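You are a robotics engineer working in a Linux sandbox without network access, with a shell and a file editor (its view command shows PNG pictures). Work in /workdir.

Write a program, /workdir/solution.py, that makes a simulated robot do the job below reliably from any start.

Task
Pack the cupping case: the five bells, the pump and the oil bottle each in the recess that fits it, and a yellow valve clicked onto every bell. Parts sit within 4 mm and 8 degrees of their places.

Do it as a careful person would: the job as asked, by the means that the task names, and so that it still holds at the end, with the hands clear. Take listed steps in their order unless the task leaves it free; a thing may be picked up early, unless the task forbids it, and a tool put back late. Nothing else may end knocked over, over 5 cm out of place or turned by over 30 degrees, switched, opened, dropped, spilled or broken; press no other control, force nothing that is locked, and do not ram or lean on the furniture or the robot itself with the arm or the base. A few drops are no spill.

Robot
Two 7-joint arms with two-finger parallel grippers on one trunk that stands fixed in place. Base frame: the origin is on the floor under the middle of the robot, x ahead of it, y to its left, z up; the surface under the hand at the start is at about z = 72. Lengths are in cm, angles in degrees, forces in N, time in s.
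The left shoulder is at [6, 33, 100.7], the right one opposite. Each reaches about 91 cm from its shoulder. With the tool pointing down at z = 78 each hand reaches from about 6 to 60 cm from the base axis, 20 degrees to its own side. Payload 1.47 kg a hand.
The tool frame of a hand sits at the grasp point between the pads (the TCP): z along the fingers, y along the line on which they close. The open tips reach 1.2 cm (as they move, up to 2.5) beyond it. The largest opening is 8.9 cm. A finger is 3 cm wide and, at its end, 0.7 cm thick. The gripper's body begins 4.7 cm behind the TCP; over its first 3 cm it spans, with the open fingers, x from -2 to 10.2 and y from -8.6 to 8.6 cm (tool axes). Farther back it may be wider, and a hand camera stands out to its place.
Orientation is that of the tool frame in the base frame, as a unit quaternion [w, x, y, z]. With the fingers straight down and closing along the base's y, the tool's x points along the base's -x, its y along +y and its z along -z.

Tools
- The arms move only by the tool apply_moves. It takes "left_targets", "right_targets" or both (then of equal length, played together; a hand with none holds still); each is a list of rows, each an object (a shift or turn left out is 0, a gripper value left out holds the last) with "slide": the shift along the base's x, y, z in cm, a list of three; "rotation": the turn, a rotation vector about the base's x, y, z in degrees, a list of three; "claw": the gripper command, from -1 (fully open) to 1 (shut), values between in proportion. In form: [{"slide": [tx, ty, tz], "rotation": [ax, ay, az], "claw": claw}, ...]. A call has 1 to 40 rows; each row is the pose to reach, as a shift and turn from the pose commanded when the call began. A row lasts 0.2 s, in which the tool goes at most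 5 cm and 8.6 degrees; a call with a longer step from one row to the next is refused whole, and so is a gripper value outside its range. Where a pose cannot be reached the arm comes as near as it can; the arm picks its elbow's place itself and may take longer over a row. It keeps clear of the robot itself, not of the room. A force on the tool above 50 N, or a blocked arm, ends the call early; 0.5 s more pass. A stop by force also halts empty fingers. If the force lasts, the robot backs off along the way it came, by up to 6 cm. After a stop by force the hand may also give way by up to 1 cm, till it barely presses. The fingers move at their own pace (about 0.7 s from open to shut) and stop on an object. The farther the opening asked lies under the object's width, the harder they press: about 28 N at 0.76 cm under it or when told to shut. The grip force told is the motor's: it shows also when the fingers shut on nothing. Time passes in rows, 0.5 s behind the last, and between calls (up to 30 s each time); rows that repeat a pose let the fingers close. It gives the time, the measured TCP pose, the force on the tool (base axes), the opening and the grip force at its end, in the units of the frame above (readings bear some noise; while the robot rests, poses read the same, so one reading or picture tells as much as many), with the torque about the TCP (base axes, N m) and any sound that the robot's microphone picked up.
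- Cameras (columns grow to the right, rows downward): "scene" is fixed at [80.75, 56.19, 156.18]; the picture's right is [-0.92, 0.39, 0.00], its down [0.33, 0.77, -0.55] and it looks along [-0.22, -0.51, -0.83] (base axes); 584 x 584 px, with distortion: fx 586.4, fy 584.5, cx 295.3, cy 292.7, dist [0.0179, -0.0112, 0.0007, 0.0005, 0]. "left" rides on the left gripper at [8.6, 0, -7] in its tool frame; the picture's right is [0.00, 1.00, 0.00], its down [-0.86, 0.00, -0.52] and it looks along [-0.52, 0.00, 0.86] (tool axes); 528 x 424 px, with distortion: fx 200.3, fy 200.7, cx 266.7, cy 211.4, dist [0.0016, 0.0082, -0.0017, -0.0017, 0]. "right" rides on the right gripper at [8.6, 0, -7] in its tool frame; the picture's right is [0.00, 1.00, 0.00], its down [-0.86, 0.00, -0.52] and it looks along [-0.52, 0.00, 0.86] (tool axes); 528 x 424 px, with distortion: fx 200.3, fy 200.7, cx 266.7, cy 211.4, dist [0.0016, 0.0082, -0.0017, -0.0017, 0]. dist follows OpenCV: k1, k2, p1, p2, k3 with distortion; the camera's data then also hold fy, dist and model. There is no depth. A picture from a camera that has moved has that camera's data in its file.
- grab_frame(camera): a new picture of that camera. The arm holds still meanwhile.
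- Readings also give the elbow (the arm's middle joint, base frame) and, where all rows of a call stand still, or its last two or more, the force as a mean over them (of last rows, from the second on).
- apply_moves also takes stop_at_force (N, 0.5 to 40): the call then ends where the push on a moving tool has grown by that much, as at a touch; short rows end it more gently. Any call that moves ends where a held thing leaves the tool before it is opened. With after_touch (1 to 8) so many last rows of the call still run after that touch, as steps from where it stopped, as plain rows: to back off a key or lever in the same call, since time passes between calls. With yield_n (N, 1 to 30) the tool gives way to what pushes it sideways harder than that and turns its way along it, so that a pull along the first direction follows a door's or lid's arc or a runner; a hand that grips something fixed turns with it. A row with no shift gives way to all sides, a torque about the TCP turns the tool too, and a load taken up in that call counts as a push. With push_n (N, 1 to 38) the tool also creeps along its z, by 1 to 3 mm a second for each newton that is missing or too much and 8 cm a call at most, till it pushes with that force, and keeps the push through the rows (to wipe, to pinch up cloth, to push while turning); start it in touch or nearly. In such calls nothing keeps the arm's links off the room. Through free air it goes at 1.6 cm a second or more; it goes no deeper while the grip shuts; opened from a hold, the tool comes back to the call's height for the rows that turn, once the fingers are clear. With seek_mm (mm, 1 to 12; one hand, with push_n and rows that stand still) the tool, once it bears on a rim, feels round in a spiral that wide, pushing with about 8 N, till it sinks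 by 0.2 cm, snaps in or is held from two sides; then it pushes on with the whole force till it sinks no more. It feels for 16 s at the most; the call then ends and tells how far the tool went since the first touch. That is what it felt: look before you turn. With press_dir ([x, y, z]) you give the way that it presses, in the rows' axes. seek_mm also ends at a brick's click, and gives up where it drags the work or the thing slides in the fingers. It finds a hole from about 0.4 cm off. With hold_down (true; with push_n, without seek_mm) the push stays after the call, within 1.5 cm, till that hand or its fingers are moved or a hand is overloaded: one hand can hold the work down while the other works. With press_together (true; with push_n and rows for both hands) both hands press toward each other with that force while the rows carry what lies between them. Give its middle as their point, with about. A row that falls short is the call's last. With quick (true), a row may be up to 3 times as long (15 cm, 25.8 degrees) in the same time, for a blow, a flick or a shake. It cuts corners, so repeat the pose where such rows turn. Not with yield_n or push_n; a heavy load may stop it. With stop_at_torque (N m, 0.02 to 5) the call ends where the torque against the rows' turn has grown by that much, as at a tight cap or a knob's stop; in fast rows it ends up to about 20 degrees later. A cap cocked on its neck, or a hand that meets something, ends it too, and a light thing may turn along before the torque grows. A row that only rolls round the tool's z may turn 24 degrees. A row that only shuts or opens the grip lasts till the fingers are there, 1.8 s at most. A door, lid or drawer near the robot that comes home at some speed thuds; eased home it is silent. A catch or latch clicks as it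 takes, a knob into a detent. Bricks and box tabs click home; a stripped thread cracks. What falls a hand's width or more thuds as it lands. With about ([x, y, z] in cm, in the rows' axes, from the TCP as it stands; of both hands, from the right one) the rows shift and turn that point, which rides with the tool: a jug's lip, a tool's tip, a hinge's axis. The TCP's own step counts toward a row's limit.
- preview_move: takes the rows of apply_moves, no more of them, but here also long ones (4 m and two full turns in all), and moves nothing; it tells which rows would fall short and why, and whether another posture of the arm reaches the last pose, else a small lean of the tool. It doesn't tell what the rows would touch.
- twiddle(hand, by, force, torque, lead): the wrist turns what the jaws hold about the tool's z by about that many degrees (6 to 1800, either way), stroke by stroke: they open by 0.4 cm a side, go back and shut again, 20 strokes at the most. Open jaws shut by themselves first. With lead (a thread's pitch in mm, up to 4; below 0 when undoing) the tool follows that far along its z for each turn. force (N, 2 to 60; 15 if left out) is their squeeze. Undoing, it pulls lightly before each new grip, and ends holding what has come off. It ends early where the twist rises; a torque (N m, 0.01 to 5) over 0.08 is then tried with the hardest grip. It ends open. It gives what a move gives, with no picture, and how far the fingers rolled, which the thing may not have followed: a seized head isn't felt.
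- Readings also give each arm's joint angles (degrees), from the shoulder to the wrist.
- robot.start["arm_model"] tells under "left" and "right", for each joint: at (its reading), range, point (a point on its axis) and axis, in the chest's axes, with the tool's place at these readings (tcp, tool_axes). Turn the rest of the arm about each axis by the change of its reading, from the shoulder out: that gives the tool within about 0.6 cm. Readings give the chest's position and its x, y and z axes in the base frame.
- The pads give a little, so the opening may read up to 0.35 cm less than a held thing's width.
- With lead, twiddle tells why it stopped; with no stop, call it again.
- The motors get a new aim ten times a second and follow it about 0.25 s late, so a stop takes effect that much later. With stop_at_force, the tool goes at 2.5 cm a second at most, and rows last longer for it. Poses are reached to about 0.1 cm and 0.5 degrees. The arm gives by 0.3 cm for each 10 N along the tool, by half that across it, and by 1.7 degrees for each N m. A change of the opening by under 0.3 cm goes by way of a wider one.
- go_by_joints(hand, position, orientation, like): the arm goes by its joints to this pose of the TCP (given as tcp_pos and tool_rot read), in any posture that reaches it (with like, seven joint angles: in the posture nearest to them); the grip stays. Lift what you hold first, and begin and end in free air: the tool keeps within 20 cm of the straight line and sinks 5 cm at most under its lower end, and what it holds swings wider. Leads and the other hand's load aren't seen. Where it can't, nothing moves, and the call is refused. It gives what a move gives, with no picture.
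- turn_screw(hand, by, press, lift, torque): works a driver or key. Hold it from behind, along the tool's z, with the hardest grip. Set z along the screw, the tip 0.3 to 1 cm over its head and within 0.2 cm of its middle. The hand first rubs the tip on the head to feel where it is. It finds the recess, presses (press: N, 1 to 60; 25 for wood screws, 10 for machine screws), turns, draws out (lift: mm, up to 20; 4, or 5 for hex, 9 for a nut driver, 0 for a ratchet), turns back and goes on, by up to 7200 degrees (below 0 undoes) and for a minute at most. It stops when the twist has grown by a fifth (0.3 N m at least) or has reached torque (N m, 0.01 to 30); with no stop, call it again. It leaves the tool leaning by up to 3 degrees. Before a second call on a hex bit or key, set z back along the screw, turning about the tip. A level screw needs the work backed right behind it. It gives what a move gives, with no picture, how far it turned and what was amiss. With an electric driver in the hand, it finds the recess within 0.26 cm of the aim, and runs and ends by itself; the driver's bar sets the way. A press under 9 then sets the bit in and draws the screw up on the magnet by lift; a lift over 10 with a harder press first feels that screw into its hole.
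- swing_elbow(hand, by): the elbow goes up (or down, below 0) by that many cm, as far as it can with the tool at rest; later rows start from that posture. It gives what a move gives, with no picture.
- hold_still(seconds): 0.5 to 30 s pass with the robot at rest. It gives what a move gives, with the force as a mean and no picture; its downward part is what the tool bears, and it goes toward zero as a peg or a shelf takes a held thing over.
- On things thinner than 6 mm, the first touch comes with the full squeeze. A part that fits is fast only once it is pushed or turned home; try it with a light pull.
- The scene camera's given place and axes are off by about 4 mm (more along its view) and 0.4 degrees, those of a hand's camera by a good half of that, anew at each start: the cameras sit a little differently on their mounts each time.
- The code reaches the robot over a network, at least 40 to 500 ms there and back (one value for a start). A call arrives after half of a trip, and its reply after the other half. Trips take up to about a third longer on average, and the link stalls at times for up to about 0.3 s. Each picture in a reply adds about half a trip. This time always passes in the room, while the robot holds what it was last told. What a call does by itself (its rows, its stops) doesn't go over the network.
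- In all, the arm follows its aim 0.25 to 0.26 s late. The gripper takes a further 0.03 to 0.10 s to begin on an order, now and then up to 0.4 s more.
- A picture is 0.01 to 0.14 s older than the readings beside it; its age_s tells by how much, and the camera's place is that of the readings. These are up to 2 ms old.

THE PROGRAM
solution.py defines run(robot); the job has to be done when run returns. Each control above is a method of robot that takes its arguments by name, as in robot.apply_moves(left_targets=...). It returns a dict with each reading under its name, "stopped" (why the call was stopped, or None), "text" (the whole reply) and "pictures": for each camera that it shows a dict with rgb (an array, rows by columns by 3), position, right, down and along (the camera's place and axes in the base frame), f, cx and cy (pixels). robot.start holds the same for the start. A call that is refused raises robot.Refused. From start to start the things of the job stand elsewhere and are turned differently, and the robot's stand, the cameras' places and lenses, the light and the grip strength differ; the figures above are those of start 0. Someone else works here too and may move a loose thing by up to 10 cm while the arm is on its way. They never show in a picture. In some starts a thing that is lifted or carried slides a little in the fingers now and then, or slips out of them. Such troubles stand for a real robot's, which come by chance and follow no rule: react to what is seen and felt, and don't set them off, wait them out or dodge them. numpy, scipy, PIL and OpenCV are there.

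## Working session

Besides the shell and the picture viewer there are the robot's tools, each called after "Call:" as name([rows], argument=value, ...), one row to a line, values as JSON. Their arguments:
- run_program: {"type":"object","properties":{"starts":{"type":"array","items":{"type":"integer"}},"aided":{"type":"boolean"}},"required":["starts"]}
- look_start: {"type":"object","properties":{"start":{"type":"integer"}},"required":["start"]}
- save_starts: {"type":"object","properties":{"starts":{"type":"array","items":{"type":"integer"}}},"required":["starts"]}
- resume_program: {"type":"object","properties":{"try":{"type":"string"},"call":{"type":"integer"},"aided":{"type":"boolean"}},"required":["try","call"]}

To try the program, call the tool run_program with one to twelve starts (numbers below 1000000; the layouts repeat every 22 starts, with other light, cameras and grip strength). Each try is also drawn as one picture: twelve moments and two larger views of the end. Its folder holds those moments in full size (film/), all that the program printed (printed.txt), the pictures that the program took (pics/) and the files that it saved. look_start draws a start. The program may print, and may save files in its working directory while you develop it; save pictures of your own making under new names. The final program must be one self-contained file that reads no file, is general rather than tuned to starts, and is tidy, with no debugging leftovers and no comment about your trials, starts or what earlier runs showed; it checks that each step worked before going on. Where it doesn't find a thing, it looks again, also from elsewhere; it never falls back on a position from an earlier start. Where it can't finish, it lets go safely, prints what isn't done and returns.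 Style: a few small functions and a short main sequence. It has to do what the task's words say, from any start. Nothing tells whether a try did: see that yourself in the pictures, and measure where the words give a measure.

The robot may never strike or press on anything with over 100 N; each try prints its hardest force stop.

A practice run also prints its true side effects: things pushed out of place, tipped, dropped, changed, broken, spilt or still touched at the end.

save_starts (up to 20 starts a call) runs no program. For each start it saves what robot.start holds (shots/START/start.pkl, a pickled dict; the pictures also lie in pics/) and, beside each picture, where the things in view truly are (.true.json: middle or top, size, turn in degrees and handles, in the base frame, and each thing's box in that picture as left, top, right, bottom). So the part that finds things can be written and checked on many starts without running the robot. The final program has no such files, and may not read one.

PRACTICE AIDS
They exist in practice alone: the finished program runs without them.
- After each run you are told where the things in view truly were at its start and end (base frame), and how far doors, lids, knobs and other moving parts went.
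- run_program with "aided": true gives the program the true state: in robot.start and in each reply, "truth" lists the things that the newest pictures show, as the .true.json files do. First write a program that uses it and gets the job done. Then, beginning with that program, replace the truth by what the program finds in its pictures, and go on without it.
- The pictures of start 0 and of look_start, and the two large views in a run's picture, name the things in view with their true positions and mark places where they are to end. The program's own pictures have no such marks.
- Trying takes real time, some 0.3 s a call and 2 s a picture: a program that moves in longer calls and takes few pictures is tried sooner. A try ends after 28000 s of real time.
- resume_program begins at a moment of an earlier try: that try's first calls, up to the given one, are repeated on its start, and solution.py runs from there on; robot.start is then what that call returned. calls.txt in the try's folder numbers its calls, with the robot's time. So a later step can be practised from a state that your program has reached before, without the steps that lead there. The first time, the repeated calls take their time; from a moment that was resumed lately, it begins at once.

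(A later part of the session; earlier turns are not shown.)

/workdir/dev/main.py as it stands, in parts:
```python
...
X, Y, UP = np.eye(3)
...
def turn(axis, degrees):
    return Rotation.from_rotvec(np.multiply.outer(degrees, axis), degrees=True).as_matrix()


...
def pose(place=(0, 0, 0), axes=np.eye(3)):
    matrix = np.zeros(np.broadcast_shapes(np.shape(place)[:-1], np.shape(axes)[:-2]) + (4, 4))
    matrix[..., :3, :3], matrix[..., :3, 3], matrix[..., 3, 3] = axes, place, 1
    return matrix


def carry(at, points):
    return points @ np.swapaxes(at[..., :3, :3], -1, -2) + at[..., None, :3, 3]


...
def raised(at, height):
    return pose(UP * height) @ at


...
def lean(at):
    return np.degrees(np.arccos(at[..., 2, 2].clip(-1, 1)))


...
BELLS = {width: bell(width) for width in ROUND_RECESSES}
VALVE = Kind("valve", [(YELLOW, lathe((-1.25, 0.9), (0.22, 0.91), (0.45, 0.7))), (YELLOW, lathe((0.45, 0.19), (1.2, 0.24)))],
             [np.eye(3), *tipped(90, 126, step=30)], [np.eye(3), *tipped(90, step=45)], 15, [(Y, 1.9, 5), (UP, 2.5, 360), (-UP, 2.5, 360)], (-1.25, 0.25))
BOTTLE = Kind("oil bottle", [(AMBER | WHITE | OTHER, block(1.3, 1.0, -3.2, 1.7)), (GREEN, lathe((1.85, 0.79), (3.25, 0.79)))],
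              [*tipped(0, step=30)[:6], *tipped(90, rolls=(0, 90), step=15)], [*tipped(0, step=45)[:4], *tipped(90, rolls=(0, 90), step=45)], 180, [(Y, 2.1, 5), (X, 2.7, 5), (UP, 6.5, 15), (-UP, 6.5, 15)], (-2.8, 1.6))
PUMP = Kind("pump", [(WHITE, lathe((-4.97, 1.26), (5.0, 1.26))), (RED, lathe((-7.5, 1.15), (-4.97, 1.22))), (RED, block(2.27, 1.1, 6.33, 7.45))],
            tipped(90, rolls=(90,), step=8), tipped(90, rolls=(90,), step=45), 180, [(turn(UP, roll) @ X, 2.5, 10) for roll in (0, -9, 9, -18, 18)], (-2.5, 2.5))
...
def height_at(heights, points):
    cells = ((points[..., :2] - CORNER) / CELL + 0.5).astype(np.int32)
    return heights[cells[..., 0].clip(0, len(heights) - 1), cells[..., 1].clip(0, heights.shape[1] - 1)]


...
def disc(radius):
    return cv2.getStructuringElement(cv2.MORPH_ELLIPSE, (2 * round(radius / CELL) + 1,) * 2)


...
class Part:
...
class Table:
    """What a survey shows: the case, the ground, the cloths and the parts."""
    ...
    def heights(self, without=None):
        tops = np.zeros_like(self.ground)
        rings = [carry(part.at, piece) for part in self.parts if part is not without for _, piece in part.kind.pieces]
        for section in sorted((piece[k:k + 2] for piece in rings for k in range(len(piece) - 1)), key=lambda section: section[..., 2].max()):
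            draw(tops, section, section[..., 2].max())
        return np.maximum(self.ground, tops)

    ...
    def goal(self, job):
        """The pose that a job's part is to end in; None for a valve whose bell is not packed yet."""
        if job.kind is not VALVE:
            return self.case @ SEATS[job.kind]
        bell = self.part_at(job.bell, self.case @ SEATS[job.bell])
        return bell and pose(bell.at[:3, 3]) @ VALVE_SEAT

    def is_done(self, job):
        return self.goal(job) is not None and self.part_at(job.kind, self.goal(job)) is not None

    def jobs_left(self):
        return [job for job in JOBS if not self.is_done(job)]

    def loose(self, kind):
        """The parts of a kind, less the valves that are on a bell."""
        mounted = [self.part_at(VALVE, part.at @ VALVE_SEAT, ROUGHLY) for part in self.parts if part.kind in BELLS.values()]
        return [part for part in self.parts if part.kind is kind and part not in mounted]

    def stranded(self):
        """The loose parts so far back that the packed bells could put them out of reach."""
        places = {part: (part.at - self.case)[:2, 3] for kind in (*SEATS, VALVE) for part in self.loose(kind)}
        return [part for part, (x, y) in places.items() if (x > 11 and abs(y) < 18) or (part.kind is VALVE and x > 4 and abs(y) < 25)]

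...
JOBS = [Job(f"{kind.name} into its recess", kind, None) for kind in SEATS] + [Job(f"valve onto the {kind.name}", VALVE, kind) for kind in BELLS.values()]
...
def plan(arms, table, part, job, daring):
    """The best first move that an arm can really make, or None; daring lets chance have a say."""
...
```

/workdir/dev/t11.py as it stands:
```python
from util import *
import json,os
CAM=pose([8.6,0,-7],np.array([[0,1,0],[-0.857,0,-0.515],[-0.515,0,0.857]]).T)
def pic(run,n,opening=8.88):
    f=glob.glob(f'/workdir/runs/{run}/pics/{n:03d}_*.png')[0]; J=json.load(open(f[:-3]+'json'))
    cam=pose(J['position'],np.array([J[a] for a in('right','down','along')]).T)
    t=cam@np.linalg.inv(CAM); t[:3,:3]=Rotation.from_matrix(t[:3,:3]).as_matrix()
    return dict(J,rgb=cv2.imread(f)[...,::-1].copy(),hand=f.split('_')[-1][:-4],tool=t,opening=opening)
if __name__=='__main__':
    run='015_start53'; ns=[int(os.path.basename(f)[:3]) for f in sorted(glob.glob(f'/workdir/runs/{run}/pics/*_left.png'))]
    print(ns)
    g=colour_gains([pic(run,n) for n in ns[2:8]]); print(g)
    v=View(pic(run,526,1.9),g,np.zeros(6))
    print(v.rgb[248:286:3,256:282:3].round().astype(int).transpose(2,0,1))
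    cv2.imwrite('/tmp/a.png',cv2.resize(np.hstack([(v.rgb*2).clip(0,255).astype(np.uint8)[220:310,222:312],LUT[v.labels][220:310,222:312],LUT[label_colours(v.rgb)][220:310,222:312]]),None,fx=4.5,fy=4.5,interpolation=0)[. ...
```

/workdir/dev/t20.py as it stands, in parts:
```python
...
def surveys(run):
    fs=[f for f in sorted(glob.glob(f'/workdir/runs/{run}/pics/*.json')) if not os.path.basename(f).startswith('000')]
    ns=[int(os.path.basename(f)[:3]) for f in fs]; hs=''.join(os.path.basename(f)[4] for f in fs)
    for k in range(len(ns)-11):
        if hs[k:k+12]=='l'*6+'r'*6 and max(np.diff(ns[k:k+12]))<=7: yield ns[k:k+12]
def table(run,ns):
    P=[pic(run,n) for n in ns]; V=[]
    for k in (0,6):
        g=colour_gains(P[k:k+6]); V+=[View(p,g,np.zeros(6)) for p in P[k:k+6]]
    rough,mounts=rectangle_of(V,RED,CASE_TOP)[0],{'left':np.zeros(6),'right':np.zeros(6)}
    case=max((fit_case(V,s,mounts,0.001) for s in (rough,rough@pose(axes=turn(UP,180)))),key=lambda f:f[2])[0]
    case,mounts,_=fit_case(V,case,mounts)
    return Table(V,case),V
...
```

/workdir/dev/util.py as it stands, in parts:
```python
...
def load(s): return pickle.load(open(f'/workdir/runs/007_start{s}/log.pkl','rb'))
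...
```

View /workdir/v/seq.png

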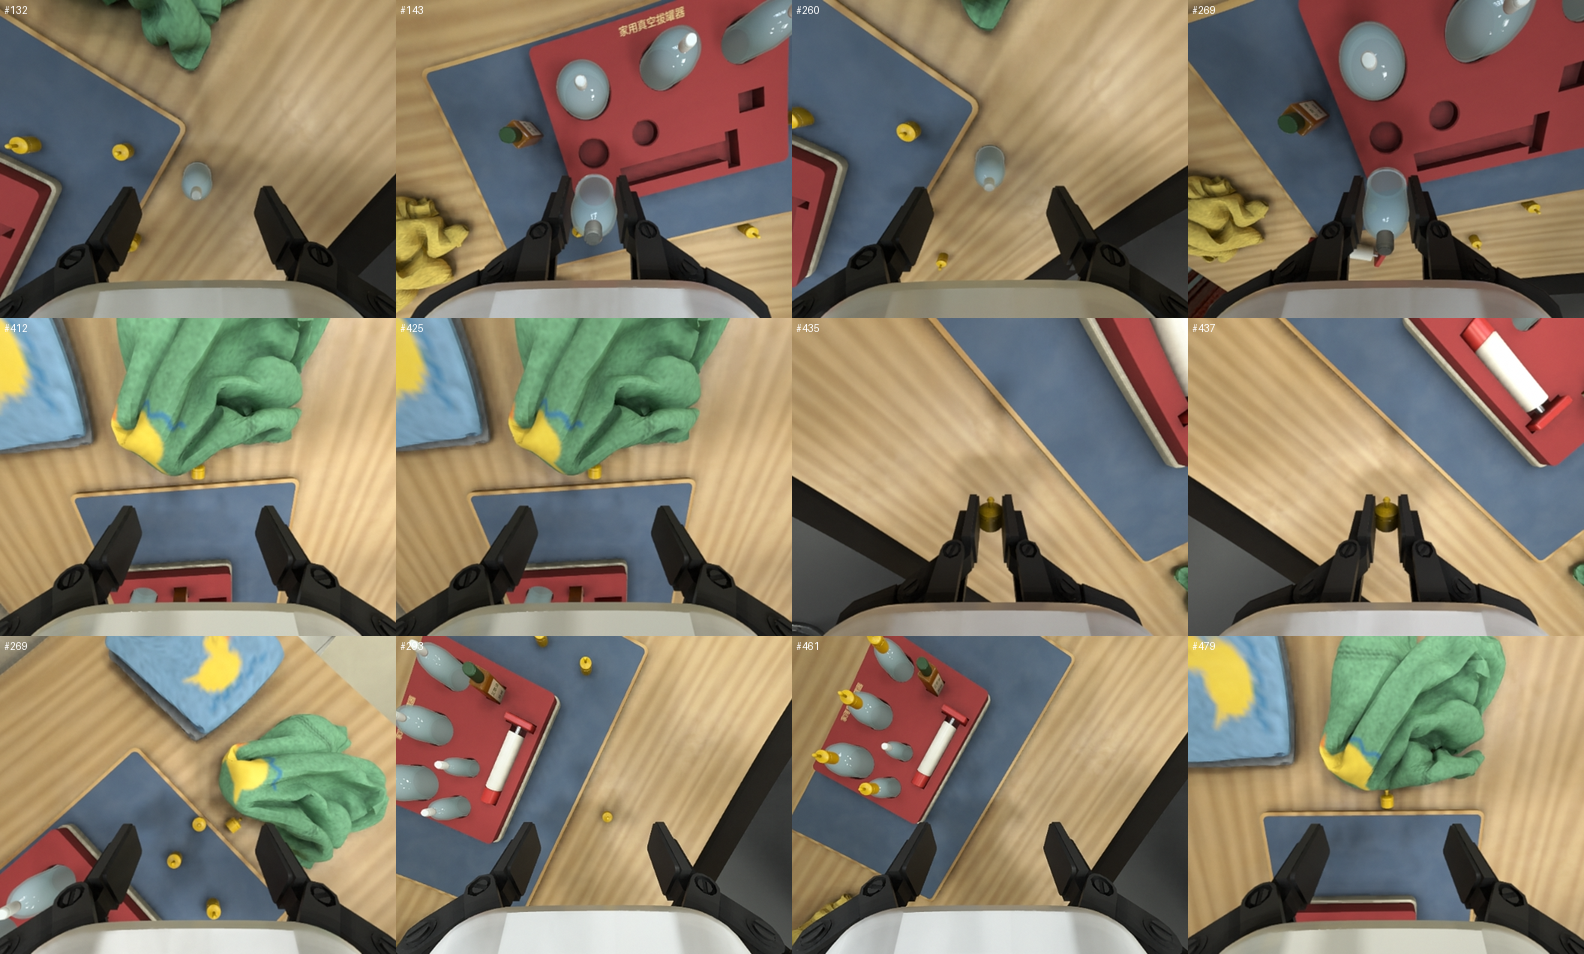

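```bash
cd /workdir/dev; cat > p2.py <<'E'
# planner on shuffled layouts
from t20 import *
import os
F='/workdir/dev/pool.pkl'
if not os.path.exists(F):
    P=[]
    for d in sorted(glob.glob('/workdir/runs/02[23]_*')):
        run=os.path.basename(d); T,V=table(run,next(surveys(run))); P.append((T.case,T.ground,T.cloth,[(p.kind.name,p.at) for p in T.parts])); print(run,len(T.parts),flush=True)
    pickle.dump(P,open(F,'wb')); sys.exit()
P=pickle.load(open(F,'rb'))
grp=lambda n:'bell' if 'bell' in n else n
pool={}
for case,_,_,parts in P:
    for n,at in parts: pool.setdefault(grp(n),[]).append((at[0,3],at[1,3]-case[1,3],lean(at)))
def layout(seed):
    R=np.random.default_rng(seed); case,ground,cloth,_=P[R.integers(len(P))]
    T=Table.__new__(Table); T.case,T.ground,T.cloth=case,ground,cloth; T.floor=cv2.erode(ground,disc(.25)); T.parts=[]
    for kind in [PUMP,*BELLS.values(),BOTTLE]+[VALVE]*5:
        g=pool[grp(kind.name)]; H=cv2.dilate(T.heights(),disc(1.0))
        while True:
            x,y,l=g[R.integers(len(g))]; l=90 if kind is PUMP else 0 if l<45 else (126 if l>110 else 90) if kind is VALVE else 91 if kind is not BOTTLE else 90
            axes=turn(UP,R.uniform(0,360))@turn(Y,l)@turn(UP,90 if kind is PUMP else R.choice([0,90]))
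            at=pose([min(91,x+R.normal(0,1.5)),y+case[1,3]+R.normal(0,2),0],axes); pts=carry(at,kind.points)
            pts=np.r_[pts,(pts+at[:3,3])/2,pts*.75+at[:3,3]*.25]; h=height_at(H,pts); g0=height_at(ground,pts)
            if h.max()<73 and np.ptp(g0)==0 and height_at(cloth,at[:3,3])==0: break
        p=Part.__new__(Part); p.kind,p.at,p.views,p.score=kind,raised(at,g0[0]-pts[:,2].min()),[],1; T.parts.append(p)
    return T
def solve(T):
    def go(part,job):
        for k in range(4):
            m=plan(ARMS,T,part,job,0)
            if not m: return False
            part.at=T.goal(job) if m.job else m.end
            if m.job or not job: return True
    for rnd in range(3):
        left=T.jobs_left()
        if left and left[0].kind in BELLS.values():
            for p in T.stranded(): go(p,None)
        for job in left:
            if T.goal(job) is None: continue
            for part in sorted(T.loose(job.kind),key=lambda p:-p.at[2,2]):
                if go(part,job): break
        if len(T.jobs_left()) in(0,len(left)): break
    return rnd,['%s%s l%.0f h%.0f'%(p.kind.name,p.at[:3,3].round(1),lean(p.at),np.degrees(np.arctan2(p.at[1,2],p.at[0,2]))) for p in T.parts if p.at[2,3]<77 and p.kind is not PUMP or (p.kind is PUMP and not T.is_done(JOBS[5]))]
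if __name__=='__main__':
    for seed in range(int(sys.argv[1]),int(sys.argv[2]),2):
        T=layout(seed); print(seed,T.case[:2,3].round(0),*solve(T),flush=True)
E
timeout 570 python p2.py 2>&1 | tr '\n' ' '
```

```text
022_start441 12 022_start443 12 022_start444 12 022_start446 12 022_start447 12 022_start451 12 022_start455 12 022_start456 12 022_start458 12 022_start459 12 022_start461 12 023_start440 12 023_start442 12 023_start445 12 023_start448 12 023_start449 12 023_start450 12 023_start452 12 023_start453 12 023_start454 12 023_start457 12 023_start460 12 
```

```bash
cd /workdir/dev; (OMP_NUM_THREADS=1 timeout 555 python p2.py 0 200 > /tmp/c0.txt 2>&1 &) ; OMP_NUM_THREADS=1 timeout 560 python p2.py 1 200 > /tmp/c1.txt 2>&1; cat /tmp/c0.txt /tmp/c1.txt | wc -l; sort -n /tmp/c0.txt /tmp/c1.txt | grep -v " 0 \[\]"
```

```text
57
23 [67. 11.] 1 ['pump[80.9 38.3 73.2] l90 h-53']
```

```bash
cd /workdir; cmp solution.py dev/main.py && echo same; wc solution.py; ls; ls dev | head -80
```

```text
same
 1124  7238 56714 solution.py
__pycache__
ba.py
col.py
col2.py
crop.py
dev
lib.py
mont.py
pics
runs
shots
solution.py
start0
tab.py
v
__pycache__
dev_solution.py
ed.py
ends.py
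exp_tilt.py
exp_tilt2.py
feat0.pkl
feat1.pkl
feat_a.pkl
feat_b.pkl
fin.py
hts.py
main.py
main_014.py
main_015.py
main_v20.py
p1.py
p2.py
pool.pkl
see.py
seq.py
t1.py
t10.py
t11.py
t12.py
t13.py
t14.py
t15.py
t16.py
t17.py
t18.py
t19.py
t2.py
t20.py
t21.py
t22.py
t23.py
t3.py
t4.py
t5.py
t5b.py
t6.py
t7.py
t8.py
t9.py
table0.pkl
table11.pkl
table17.pkl
table18.pkl
table27.pkl
table3.pkl
table31.pkl
table36.pkl
table37.pkl
table4.pkl
table6.pkl
table9.pkl
unused.py
util.py
valves.pkl
valves0.pkl
valves1.pkl
wrap.py
```

```bash
cd /workdir; sed -n 1,420p solution.py
```

```text
"""Packs the cupping case.

The hand cameras survey the table, and a model of each part is fitted to its outline in the pictures. Each part is then
carried to its place, by way of a free spot if it has to be stood up or handed over. A last survey checks the result.
A pose is a 4 x 4 matrix in the base frame; lengths are in cm and angles in degrees.
"""
from collections import Counter, namedtuple
from contextlib import suppress
from functools import cache
from types import SimpleNamespace

import cv2
import numpy as np
from scipy import ndimage
from scipy.spatial.transform import Rotation

X, Y, UP = np.eye(3)
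DOWNWARD = np.diag([1.0, -1.0, -1.0])
TABLE, BOARD_TOP, CASE_TOP, RECESS_FLOOR = 72.0, 72.9, 75.45, 74.1
SHOULDERS = {"left": np.array([6, 33, 100.7]), "right": np.array([6, -33, 100.7])}
PARKED_JOINTS = [0, -30, 0, 145, 0, 45, 0]
CABINET_FRONT, CABINET_BOTTOM = 21.5, 97.5
OPEN, FINGER_ROOM, PALM_ROW = 8.88, 1.1, 366
MARGINS, MARGIN_COSTS = (0.25, 0.5, 1.25), (1.2, 0.5)
TALLEST, TALLEST_PART, HOVER = 82.5, 79.5, 6
ROUNDS = 14
SNUGLY, ROUGHLY = (0.3, 0.27, 5.2), (0.5, 0.8, 25)
SEARCH = 0.2 * np.array([(x, y, 0) for x, y in ((0, 0), (0, 1), (0, -1), (1, 0), (-1, 0), (1, 1), (-1, -1), (1, -1), (-1, 1), (0, 2), (0, -2), (2, 0), (-2, 0))])
RANDOM = np.random.default_rng(0)

# The case seen from its middle. Round recesses: bell width: (x, y, radius). Others: (x, y, half length, half width).
ROUND_RECESSES = {5.8: (4.15, 8.93, 3.0), 5.1: (4.73, -0.5, 2.65), 4.4: (4.75, -9.45, 2.3), 3.7: (-3.0, 9.92, 1.95), 3.0: (-2.21, 2.97, 1.6)}
BOTTLE_RECESS, BARREL_SLOT, HANDLE_SLOT = (-1.81, -10.02, 1.16, 1.45), (-7.2, 0.25, 1.36, 6.9), (-7.2, -7.41, 2.45, 0.76)
CASE_FACE = (0, 0, 10.5, 14)

# Survey poses of the left hand, mirrored for the right: x and y from the case's middle, z, twist, tilt.
SURVEY = [(-22, 26, 93, 0, 25), (3, 26, 91, 0, 35), (6, 4, 90, 0, 35), (-6, 0, 88, 60, 15), (-6, 0, 88, -60, 15), (-24, 2, 92, 0, 25)]

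UNSEEN, WOOD, BLUE, RED, GLASS, WHITE, YELLOW, AMBER, GREEN, OTHER = (1 << k for k in range(10))
GROUND = WOOD | BLUE | RED
VALVE_HUE = np.array([0.79, 0.61, 0.08])


class Trouble(Exception):
    """A step did not work out; the table has to be looked over again."""


# Geometry

def turn(axis, degrees):
    return Rotation.from_rotvec(np.multiply.outer(degrees, axis), degrees=True).as_matrix()


def turn_vector(axes):
    return Rotation.from_matrix(axes).as_rotvec(degrees=True)


def pose(place=(0, 0, 0), axes=np.eye(3)):
    matrix = np.zeros(np.broadcast_shapes(np.shape(place)[:-1], np.shape(axes)[:-2]) + (4, 4))
    matrix[..., :3, :3], matrix[..., :3, 3], matrix[..., 3, 3] = axes, place, 1
    return matrix


def carry(at, points):
    return points @ np.swapaxes(at[..., :3, :3], -1, -2) + at[..., None, :3, 3]


def nudged(at, step):
    return pose(at[:3, 3] + step[:3], turn(step[3:], 1) @ at[:3, :3])


def raised(at, height):
    return pose(UP * height) @ at


def distance(one, other):
    return np.linalg.norm(one[..., :3, 3] - other[..., :3, 3], axis=-1)


def lean(at):
    return np.degrees(np.arccos(at[..., 2, 2].clip(-1, 1)))


def unit(vectors):
    return vectors / np.maximum(np.linalg.norm(vectors, axis=-1, keepdims=True), 1e-9)


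def grid(*axes):
    return np.stack(np.meshgrid(*axes, indexing="ij"), -1)


def pointing(heading, tilt):
    """Tool axes with the camera toward heading and the fingers tilted that way from straight down."""
    return turn(UP, heading) @ turn(Y, -tilt) @ DOWNWARD


def lathe(*rings):
    circle = turn(UP, np.arange(7.5, 360, 15)) @ X
    return np.array([radius * circle + z * UP for z, radius in rings])


def block(half_x, half_y, low, high, corner=0.25):
    return lathe((low, corner), (high, corner)) + np.sign(lathe((0, 1))) * [half_x - corner, half_y - corner, 0]


# The hand's shape, in the tool frame

def tip_depth(opening):
    return np.sqrt(5.5 ** 2 - (opening / 2 - 0.9) ** 2) - 3.0


def fingers(opening, section):
    """Points of both fingers, from a section of (distance out from the pad, distance back from the tip)."""
    return np.array([[(x, side * (opening / 2 + out), tip_depth(opening) - back) for out, back in section for x in np.linspace(-1.5, 1.5, 4)] for side in (-1, 1)])


PAD = [(0, 0), (0.7, 0), (1.3, 0.8), (1.4, 2), (1.5, 3.1), (1.5, 4.2), (0, 1), (0, 2), (0, 3.1), (0, 4.2)]
KNUCKLE = [(0, 4.2), (1.5, 4.2), (2.4, 4.8), (3.2, 5.3), (4.0, 5.8), (4.8, 6.3), (4.2, 7.8), (0, 7.8)]
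HOUSING = np.concatenate([
    [(x, y, z) for z, xs in ((-4.2, (-2.2, 0, 2.2)), (-6, (-3.2, 3.2)), (-8, (-3.6, 3.6)), (-11, (-4.2, 4.2)), (-14, (-4.5, 4.5))) for x in xs for y in np.linspace(-5.4, 5.4, 8)],
    [(x, y, z) for x, z in ((-4.8, -7.5), (-6.3, -7.5), (-6.3, -9.5), (-6.3, -12), (7, -6.8), (8.6, -5.8), (10.3, -5.7), (11.3, -7), (12, -8.6)) for y in np.linspace(-2.5, 2.5, 5)],
    lathe((-21, 8))[0] - 3.5 * X,
])


@cache
def hand_points(width):
    """The hand around a part of this width, from the approach till the fingers are shut on it."""
    return np.concatenate([*fingers(min(width + FINGER_ROOM, OPEN), PAD + KNUCKLE[2:]), *fingers(width, [(0.5, 0)]), HOUSING])


# The parts

def tipped(*angles, rolls=(0,), step=20):
    return [heading @ turn(Y, angle) @ turn(UP, roll) for angle in angles for roll in rolls for heading in turn(UP, np.arange(0, 360, step))]


class Kind:
    """A kind of part, about its middle and with z along its axis.

    pieces: convex rings of points with their colours; rests: the ways it can lie; stops: the ways to set it down for a new grasp;
    spin: the turn about z that leaves it the same;
    closings: (axis along which the fingers can close, width there, step of the approach angle); band: the stretch of z to hold it by.
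    """

    def __init__(self, name, pieces, rests, stops, spin, closings, band):
        self.name, self.pieces, self.rests, self.stops, self.width = name, pieces, np.array(rests), stops, closings[0][1]
        self.points = np.concatenate([rings.reshape(-1, 3) for _, rings in pieces])
        self.spins = pose(axes=turn(UP, np.arange(0, 360, spin)))
        options = [self.grasps_about(axis, width, angle, band) for axis, width, step in closings for angle in range(0, 360, step)]
        self.grasps, self.grasp_costs, self.grasp_widths = map(np.array, zip(*options))

    def grasps_about(self, axis, width, angle, band):
        """Tool poses of one orientation, each with a cost for how little of the part the pads would hold."""
        across = np.cross(axis, UP) if abs(axis[2]) < 0.5 else X
        axes = np.c_[across, axis, np.cross(across, axis)] @ turn(Y, angle)
        line = np.linspace(*band, 15)[:, None] * UP
        middle = line.mean(0) if abs(axis[2]) < 0.5 else np.zeros(3)
        offsets = grid(np.linspace(-1.2, 1.2, 7), [0], tip_depth(width) - np.arange(0, 2.8, 0.22)).reshape(-1, 3)
        tools = pose(middle - offsets @ axes.T, axes)
        x, _, z = np.moveaxis(carry(np.linalg.inv(tools), line), -1, 0)
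        held = (np.minimum(1.5 - abs(x), 2 - abs(tip_depth(width) - 2 - z)) / 0.7).clip(0, 1).mean(1) * (np.ptp(band) if abs(axis[2]) < 0.5 else 0.5)
        clear = carry(np.linalg.inv(tools), self.points)[..., 2].min(1) > -4
        return tools, np.where((held > 0.25) & clear, 1.2 / np.maximum(held, 0.25), np.inf), width


def bell(width):
    wall = width / 2 - 0.1
    dome = [(z, 0.5 + (wall - 0.5) * share) for z, share in ((-2.75, 1), (0.3, 1), (0.75, 0.93), (1.42, 0.75), (1.93, 0.42), (2.2, 0))]
    pieces = [(GLASS | WHITE, lathe(*dome)), (GLASS | WHITE, lathe((-3.17, width / 2), (-2.75, width / 2))), (WHITE, lathe((2.24, 0.53), (3.15, 0.5)))]
    ends = [(UP, 6.4, 360), (-UP, 6.4, 360)] * (width < 3.5)
    return Kind(f"{width} cm bell", pieces, [np.eye(3), *tipped(14, step=90), *tipped(91, 111)], [np.eye(3), *tipped(91, step=45)], 15, [(Y, width - 0.1, 5), *ends], (-2.7, 0.2))


BELLS = {width: bell(width) for width in ROUND_RECESSES}
VALVE = Kind("valve", [(YELLOW, lathe((-1.25, 0.9), (0.22, 0.91), (0.45, 0.7))), (YELLOW, lathe((0.45, 0.19), (1.2, 0.24)))],
             [np.eye(3), *tipped(90, 126, step=30)], [np.eye(3), *tipped(90, step=45)], 15, [(Y, 1.9, 5), (UP, 2.5, 360), (-UP, 2.5, 360)], (-1.25, 0.25))
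BOTTLE = Kind("oil bottle", [(AMBER | WHITE | OTHER, block(1.3, 1.0, -3.2, 1.7)), (GREEN, lathe((1.85, 0.79), (3.25, 0.79)))],
              [*tipped(0, step=30)[:6], *tipped(90, rolls=(0, 90), step=15)], [*tipped(0, step=45)[:4], *tipped(90, rolls=(0, 90), step=45)], 180, [(Y, 2.1, 5), (X, 2.7, 5), (UP, 6.5, 15), (-UP, 6.5, 15)], (-2.8, 1.6))
PUMP = Kind("pump", [(WHITE, lathe((-4.97, 1.26), (5.0, 1.26))), (RED, lathe((-7.5, 1.15), (-4.97, 1.22))), (RED, block(2.27, 1.1, 6.33, 7.45))],
            tipped(90, rolls=(90,), step=8), tipped(90, rolls=(90,), step=45), 180, [(turn(UP, roll) @ X, 2.5, 10) for roll in (0, -9, 9, -18, 18)], (-2.5, 2.5))

SEATS = {BELLS[width]: pose([x, y, RECESS_FLOOR + 3.2 - CASE_TOP]) for width, (x, y, _) in ROUND_RECESSES.items()}
SEATS[PUMP] = pose([BARREL_SLOT[0], -0.5, RECESS_FLOOR + 1.25 - CASE_TOP], turn(X, 90))
SEATS[BOTTLE] = pose([*BOTTLE_RECESS[:2], RECESS_FLOOR + 3.25 - CASE_TOP], turn(UP, 90))
VALVE_SEAT = pose(3.4 * UP)
CAPPED = {kind: SimpleNamespace(pieces=kind.pieces[:2] + [(colours, carry(VALVE_SEAT, rings)) for colours, rings in VALVE.pieces]) for kind in BELLS.values()}
SHADED_VALVE = SimpleNamespace(pieces=[(YELLOW | AMBER, rings) for _, rings in VALVE.pieces])
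DROPS = {PUMP: 0.7}  # The fingers cannot enter its slot, so it falls the last bit.


def misfit(kind, at, goal):
    """How far a part is from its goal: across, in height and in angle."""
    offset, angles = (at - goal)[:3, 3], np.linalg.norm(turn_vector((goal @ kind.spins)[:, :3, :3] @ at[:3, :3].T), axis=1)
    return np.array([np.hypot(*offset[:2]), abs(offset[2]), lean(np.linalg.inv(goal) @ at) if len(angles) > 2 else angles.min()])


# Pictures

def colour_gains(pictures):
    """Gains that take the camera's colour cast out, judged by the wood and the board."""
    pixels = np.concatenate([picture["rgb"][:240:3, ::3].reshape(-1, 3) for picture in pictures]) + 1.0
    red, blue = np.log(pixels[:, ::2] / pixels[:, 1:2]).T
    wood, board = pixels[(red > 0) & (red < 0.45) & (blue < -0.12) & (blue > -0.7)], pixels[(blue - red > 0.1) & (blue > 0)]
    if min(len(wood), len(board)) < 50:
        return np.ones(3)
    return np.sqrt([190, 155, 110] / np.median(wood, 0) * [96, 110, 130] / np.median(board, 0))


def label_colours(rgb):
    log = np.log(cv2.GaussianBlur(rgb, (0, 0), 0.7) + 4)
    red, blue, light = log[..., 0] - log[..., 1], log[..., 2] - log[..., 1], log.max(2)
    rules = {
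        UNSEEN: light < 2.5,
        GREEN: (red < 0) & (blue < -0.07) & (red + blue < -0.17),
        RED: (red > 0.42) & (blue > -0.3),
        YELLOW: (red > 0.05) & (red < 0.42) & (blue < np.maximum(-0.85, -0.4 - 1.6 * red)),
        AMBER: red > 0.28,
        BLUE: (red < -0.03) & (blue > 0.095),
        GLASS: (red < -0.03) & (red > -0.25),
        WHITE: (abs(red) < 0.1) & (abs(blue) < 0.14),
        WOOD: (red > 0.08) & (abs(blue + 1.6 * red) < 0.22),
    }
    return np.select(list(rules.values()), list(rules), OTHER).astype(np.uint16)


def hull_of(pixels):
    return cv2.convexHull(pixels.clip(-2000, 2000).round().astype(np.int32))


class View:
    """An undistorted, colour-labelled picture of a hand camera, with the hand itself masked out."""

    def __init__(self, picture, gains, mount, ground=None):
        self.hand, self.ground = picture["hand"], ground
        self.lens = np.array([[picture["f"], 0, picture["cx"]], [0, picture["fy"], picture["cy"]], [0, 0, 1]])
        maps = cv2.initUndistortRectifyMap(self.lens, np.array(picture["dist"]), None, self.lens, picture["rgb"].shape[1::-1], cv2.CV_32FC1)
        balanced = picture["rgb"] * np.where(picture["rgb"].min(2, keepdims=True) > 235, gains.mean(), gains)
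        self.rgb = cv2.remap(balanced.astype(np.float32), *maps, cv2.INTER_CUBIC).clip(0)
        self.nominal = pose(picture["position"], np.array([picture[axis] for axis in ("right", "down", "along")]).T)
        self.mount(mount)
        hand = np.zeros(self.rgb.shape[:2], np.uint8)
        for piece in (*fingers(picture["opening"], PAD), *fingers(picture["opening"], KNUCKLE)):
            cv2.fillConvexPoly(hand, hull_of(self.project(carry(picture["tool"], piece))), 1)
        self.labels = label_colours(self.rgb)
        self.labels[(cv2.dilate(hand, np.ones((17, 17))) > 0) & (self.rgb.max(2) < 75)] = UNSEEN
        self.labels[PALM_ROW:] = self.labels[0] = self.labels[:, [0, -1]] = UNSEEN

    def mount(self, error):
        at = self.nominal @ nudged(pose(), error)
        self.place, self.axes = at[:3, 3], at[:3, :3]

    def project(self, points):
        rays = (points - self.place) @ (self.axes @ self.lens.T)
        return rays[..., :2] / np.maximum(rays[..., 2:], 0.01)

    def pixels_per_cm(self, at):
        return self.lens[0, 0] / max(5, (at[:3, 3] - self.place) @ self.axes[:, 2])

    def label_at(self, pixels):
        rows, columns = self.labels.shape
        return self.labels[(pixels[..., 1] + 0.5).clip(0, rows - 1).astype(int), (pixels[..., 0] + 0.5).clip(0, columns - 1).astype(int)]

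    def behind_case(self, points):
        entries = points + (self.place - points) * (CASE_TOP - points[:, 2:]) / (self.place[2] - points[:, 2:])
        return (points[:, 2] < CASE_TOP - 0.25) & (height_at(self.ground, entries) > CASE_TOP - 0.1)

    def shows(self, at):
        return self.label_at(self.project(at[:3, 3])) != UNSEEN and (at[:3, 3] - self.place) @ self.axes[:, 2] > 5


def labels_at(views, points):
    return np.array([view.label_at(view.project(points)) for view in views])


def share(labels, colours):
    """Of the views that see a point, the share that see it in one of these colours."""
    return ((labels & colours) > 0).sum(0) / ((labels != UNSEEN).sum(0) + 0.3)


def nearest(views, at, count=5):
    return sorted((view for view in views if view.shows(at)), key=lambda view: np.linalg.norm(view.place - at[:3, 3]))[:count]


# Fitting outlines to edges

Edges = namedtuple("Edges", "points rates offsets found seen")


def find_edges(view, points, normals, reach, colours=None):
    """Looks up to reach px along each normal for the border of these colours, or else of the case's bright red top.

    offsets tell how far out it lies (px), rates how many px that changes for each cm the point moves along x, y and z.
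    """
    def beside(mask, outward):
        return ndimage.convolve1d((mask > 0) * 1.0, ([0] * 8 + [0.2] * 5)[::-1 if outward else 1], 1, mode="nearest")

    pixels, steps, each = view.project(points), np.arange(-reach - 3, reach + 3.1, 0.5), np.arange(len(points))
    probes = (pixels[:, None] + steps[:, None] * normals[:, None]).astype(np.float32)
    labels = view.label_at(probes)
    slope = 2 * ndimage.gaussian_filter1d(cv2.remap(view.rgb, probes[..., 0], probes[..., 1], cv2.INTER_LINEAR), 1.5, 1, 1, mode="nearest")
    if colours is None:
        strength = (slope[..., 1] - slope[..., 0]) * (beside(labels & RED, False) > 0.7) * (beside(labels & (GLASS | YELLOW), True) < 0.5)
    else:
        shading = 0.85 * (slope @ VALVE_HUE)[..., None] * VALVE_HUE * (colours == YELLOW)
        strength = np.linalg.norm(slope - shading, axis=2) * (beside(labels & colours, False) - beside(labels & colours, True))
    strength = strength.clip(0) * ~ndimage.maximum_filter1d(labels == UNSEEN, 9, 1)
    best = (strength * np.exp(-(steps / reach) ** 2))[:, 6:-6].argmax(1) + 6
    before, peak, after = (strength[each, best + k] for k in (-1, 0, 1))
    offsets = steps[best] + (0.25 * (after - before) / np.maximum(2 * peak - before - after, 1e-6)).clip(-0.5, 0.5)
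    rates = np.stack([((view.project(points + 0.01 * axis) - pixels) * normals).sum(1) * 100 for axis in np.eye(3)], 1)
    seen = (labels[:, abs(steps) < 2.1] != UNSEEN).all(1) & ((colours != RED) | (labels[:, -1] & (WOOD | BLUE | WHITE) > 0))
    if colours:
        seen &= ~view.behind_case(points)
    return Edges(points, rates, offsets, seen & (peak > 3), seen)


def outline(view, points):
    """Evenly spread points on a convex piece's outline in a view, with their outward normals."""
    pixels = view.project(points)
    corners = cv2.convexHull(pixels.astype(np.float32), returnPoints=False)[:, 0]
    corners = np.r_[corners, corners[0]]
    sides = np.diff(pixels[corners], axis=0)
    way = np.r_[0, np.linalg.norm(sides, axis=1).cumsum()]
    marks = np.linspace(0, way[-1], int(np.clip(way[-1] / 3, 8, 70)), endpoint=False)
    normals = unit(sides[np.searchsorted(way, marks, "right") - 1][:, ::-1] * [1, -1])
    return np.stack([np.interp(marks, way, column) for column in points[corners].T], 1), normals


def outlines(view, kind, at):
    """Each piece's outline, less what lies within another piece that is in front of it or of the same colour."""
    eye = (view.place - at[:3, 3]) @ at[:3, 2]
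    pieces = [(colours, rings[:, 0, 2], *outline(view, carry(at, rings.reshape(-1, 3)))) for colours, rings in kind.pieces]
    for colours, levels, points, normals in pieces:
        free = np.ones(len(points), bool)
        for other_colours, other_levels, others, sides in pieces:
            in_front = eye > levels.max() if other_levels.mean() > levels.mean() else eye < levels.min()
            if others is not points and (in_front or other_colours == colours):
                free &= (view.project(points) @ sides.T - (view.project(others) * sides).sum(1)).max(1) > 0
        if free.any():
            yield colours, points[free], normals[free]


def joined(edges):
    return Edges(*map(np.concatenate, zip(*edges)))


def part_edges(view, kind, at, reach):
    pixels = max(2, round(reach * view.pixels_per_cm(at)))
    return joined(find_edges(view, points, normals, pixels, colours) for colours, points, normals in outlines(view, kind, at))


def levers(edges, pivot):
    """How the found edges' offsets change with a shift and a turn about the pivot."""
    return np.c_[edges.rates, np.radians(np.cross(edges.points - pivot, edges.rates))][edges.found]


def robust_step(rows, offsets, scale, prior, pull):
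    """The step that best explains the offsets, outliers aside, against a prior that draws it toward pull."""
    step = np.zeros(len(pull))
    for spread in (4 * scale, 2 * scale, scale, scale):
        weighted = rows.T / (1 + ((offsets - rows @ step) / spread) ** 2)
        step = np.linalg.solve(weighted @ rows + prior, weighted @ offsets + prior @ pull)
    return step


def fit(views, kind, start, spread, frame=np.eye(3)):
    """Moves a part from start, which is trusted to spread (cm, then degrees, along frame's axes), onto its edges."""
    axes = np.kron(np.eye(2), frame)
    at, moved, prior = start, np.zeros(6), 4 * axes / np.square(spread) @ axes.T
    for reach in (0.6, 0.4, 0.25, 0.15, 0.15):
        edges = joined(part_edges(view, kind, at, reach) for view in views)
        step = robust_step(levers(edges, at[:3, 3]), edges.offsets[edges.found], 4 * reach, prior, -moved)
        at, moved = nudged(at, step), moved + step
    return at


def support(views, kind, at):
    """The share of the part's visible outline that lies on an edge of its colours."""
    edges = joined(part_edges(view, kind, at, 0.25) for view in views)
    close = abs(edges.offsets) < np.maximum(1, 0.1 * np.linalg.norm(edges.rates, axis=1))
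    return (edges.found & close).sum() / (edges.seen.sum() + 10)


def mismatch(views, kind, at):
    """The share of the part's visible outline that has ground just inside it or the part's colours just outside."""
    marks = []
    for view in views:
        for colours, points, normals in outlines(view, kind, at):
            inside, outside = (view.label_at(view.project(points) + step * view.pixels_per_cm(at) * normals) for step in (-0.15, 0.2))
            marks += list(((inside & GROUND) | (outside & colours))[(inside != UNSEEN) & ~view.behind_case(points)])
    return np.count_nonzero(marks) / (len(marks) + 1)


@cache
def case_outline():
    """Points along the edges of the case's red top, each with its direction away from the red."""
    ring = lathe((0, 1))[0]
    marks = [([x, y, 0] + radius * way, -way) for x, y, radius in ROUND_RECESSES.values() for way in ring]
    for (x, y, *half), sense in ((BOTTLE_RECESS, -1), (BARREL_SLOT, -1), (HANDLE_SLOT, -1), (CASE_FACE, 1)):
        for way, along in ((X, Y), (Y, X), (-X, Y), (-Y, X)):
            marks += [([x, y, 0] + (way + t * along) * [*half, 0], sense * way) for t in np.linspace(-0.8, 0.8, 3 + int(2 * along[:2] @ half))]
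    return np.array(marks).transpose(1, 0, 2)


def case_edges(view, case, reach):
    points, outward = carry(case, case_outline()[0]), case_outline()[1] @ case[:3, :3].T
    along = view.project(points + 0.01 * np.cross(UP, outward)) - view.project(points)
    return find_edges(view, points, unit(along[:, ::-1] * [-1, 1]), reach)


def fit_case(views, case, mounts, play=0.35):
    """Fits the case's pose, and within play the cameras' errors on their mounts, to the case's edges."""
    prior, errors = np.diag(1 / np.r_[1, 1, 1e-4, 1e-3, 1e-3, 3, [play] * 12] ** 2), np.zeros((2, 6))
    for reach in (7, 5, 4, 3, 2, 2):
        rows, offsets = [], []
        for view in views:
            edges = case_edges(view, case, reach)
            own = (-levers(edges, view.place).reshape(-1, 2, 3) @ view.axes).reshape(-1, 6)
            rows.append(np.hstack([levers(edges, case[:3, 3])] + [own * (hand == view.hand) for hand in mounts]))
```

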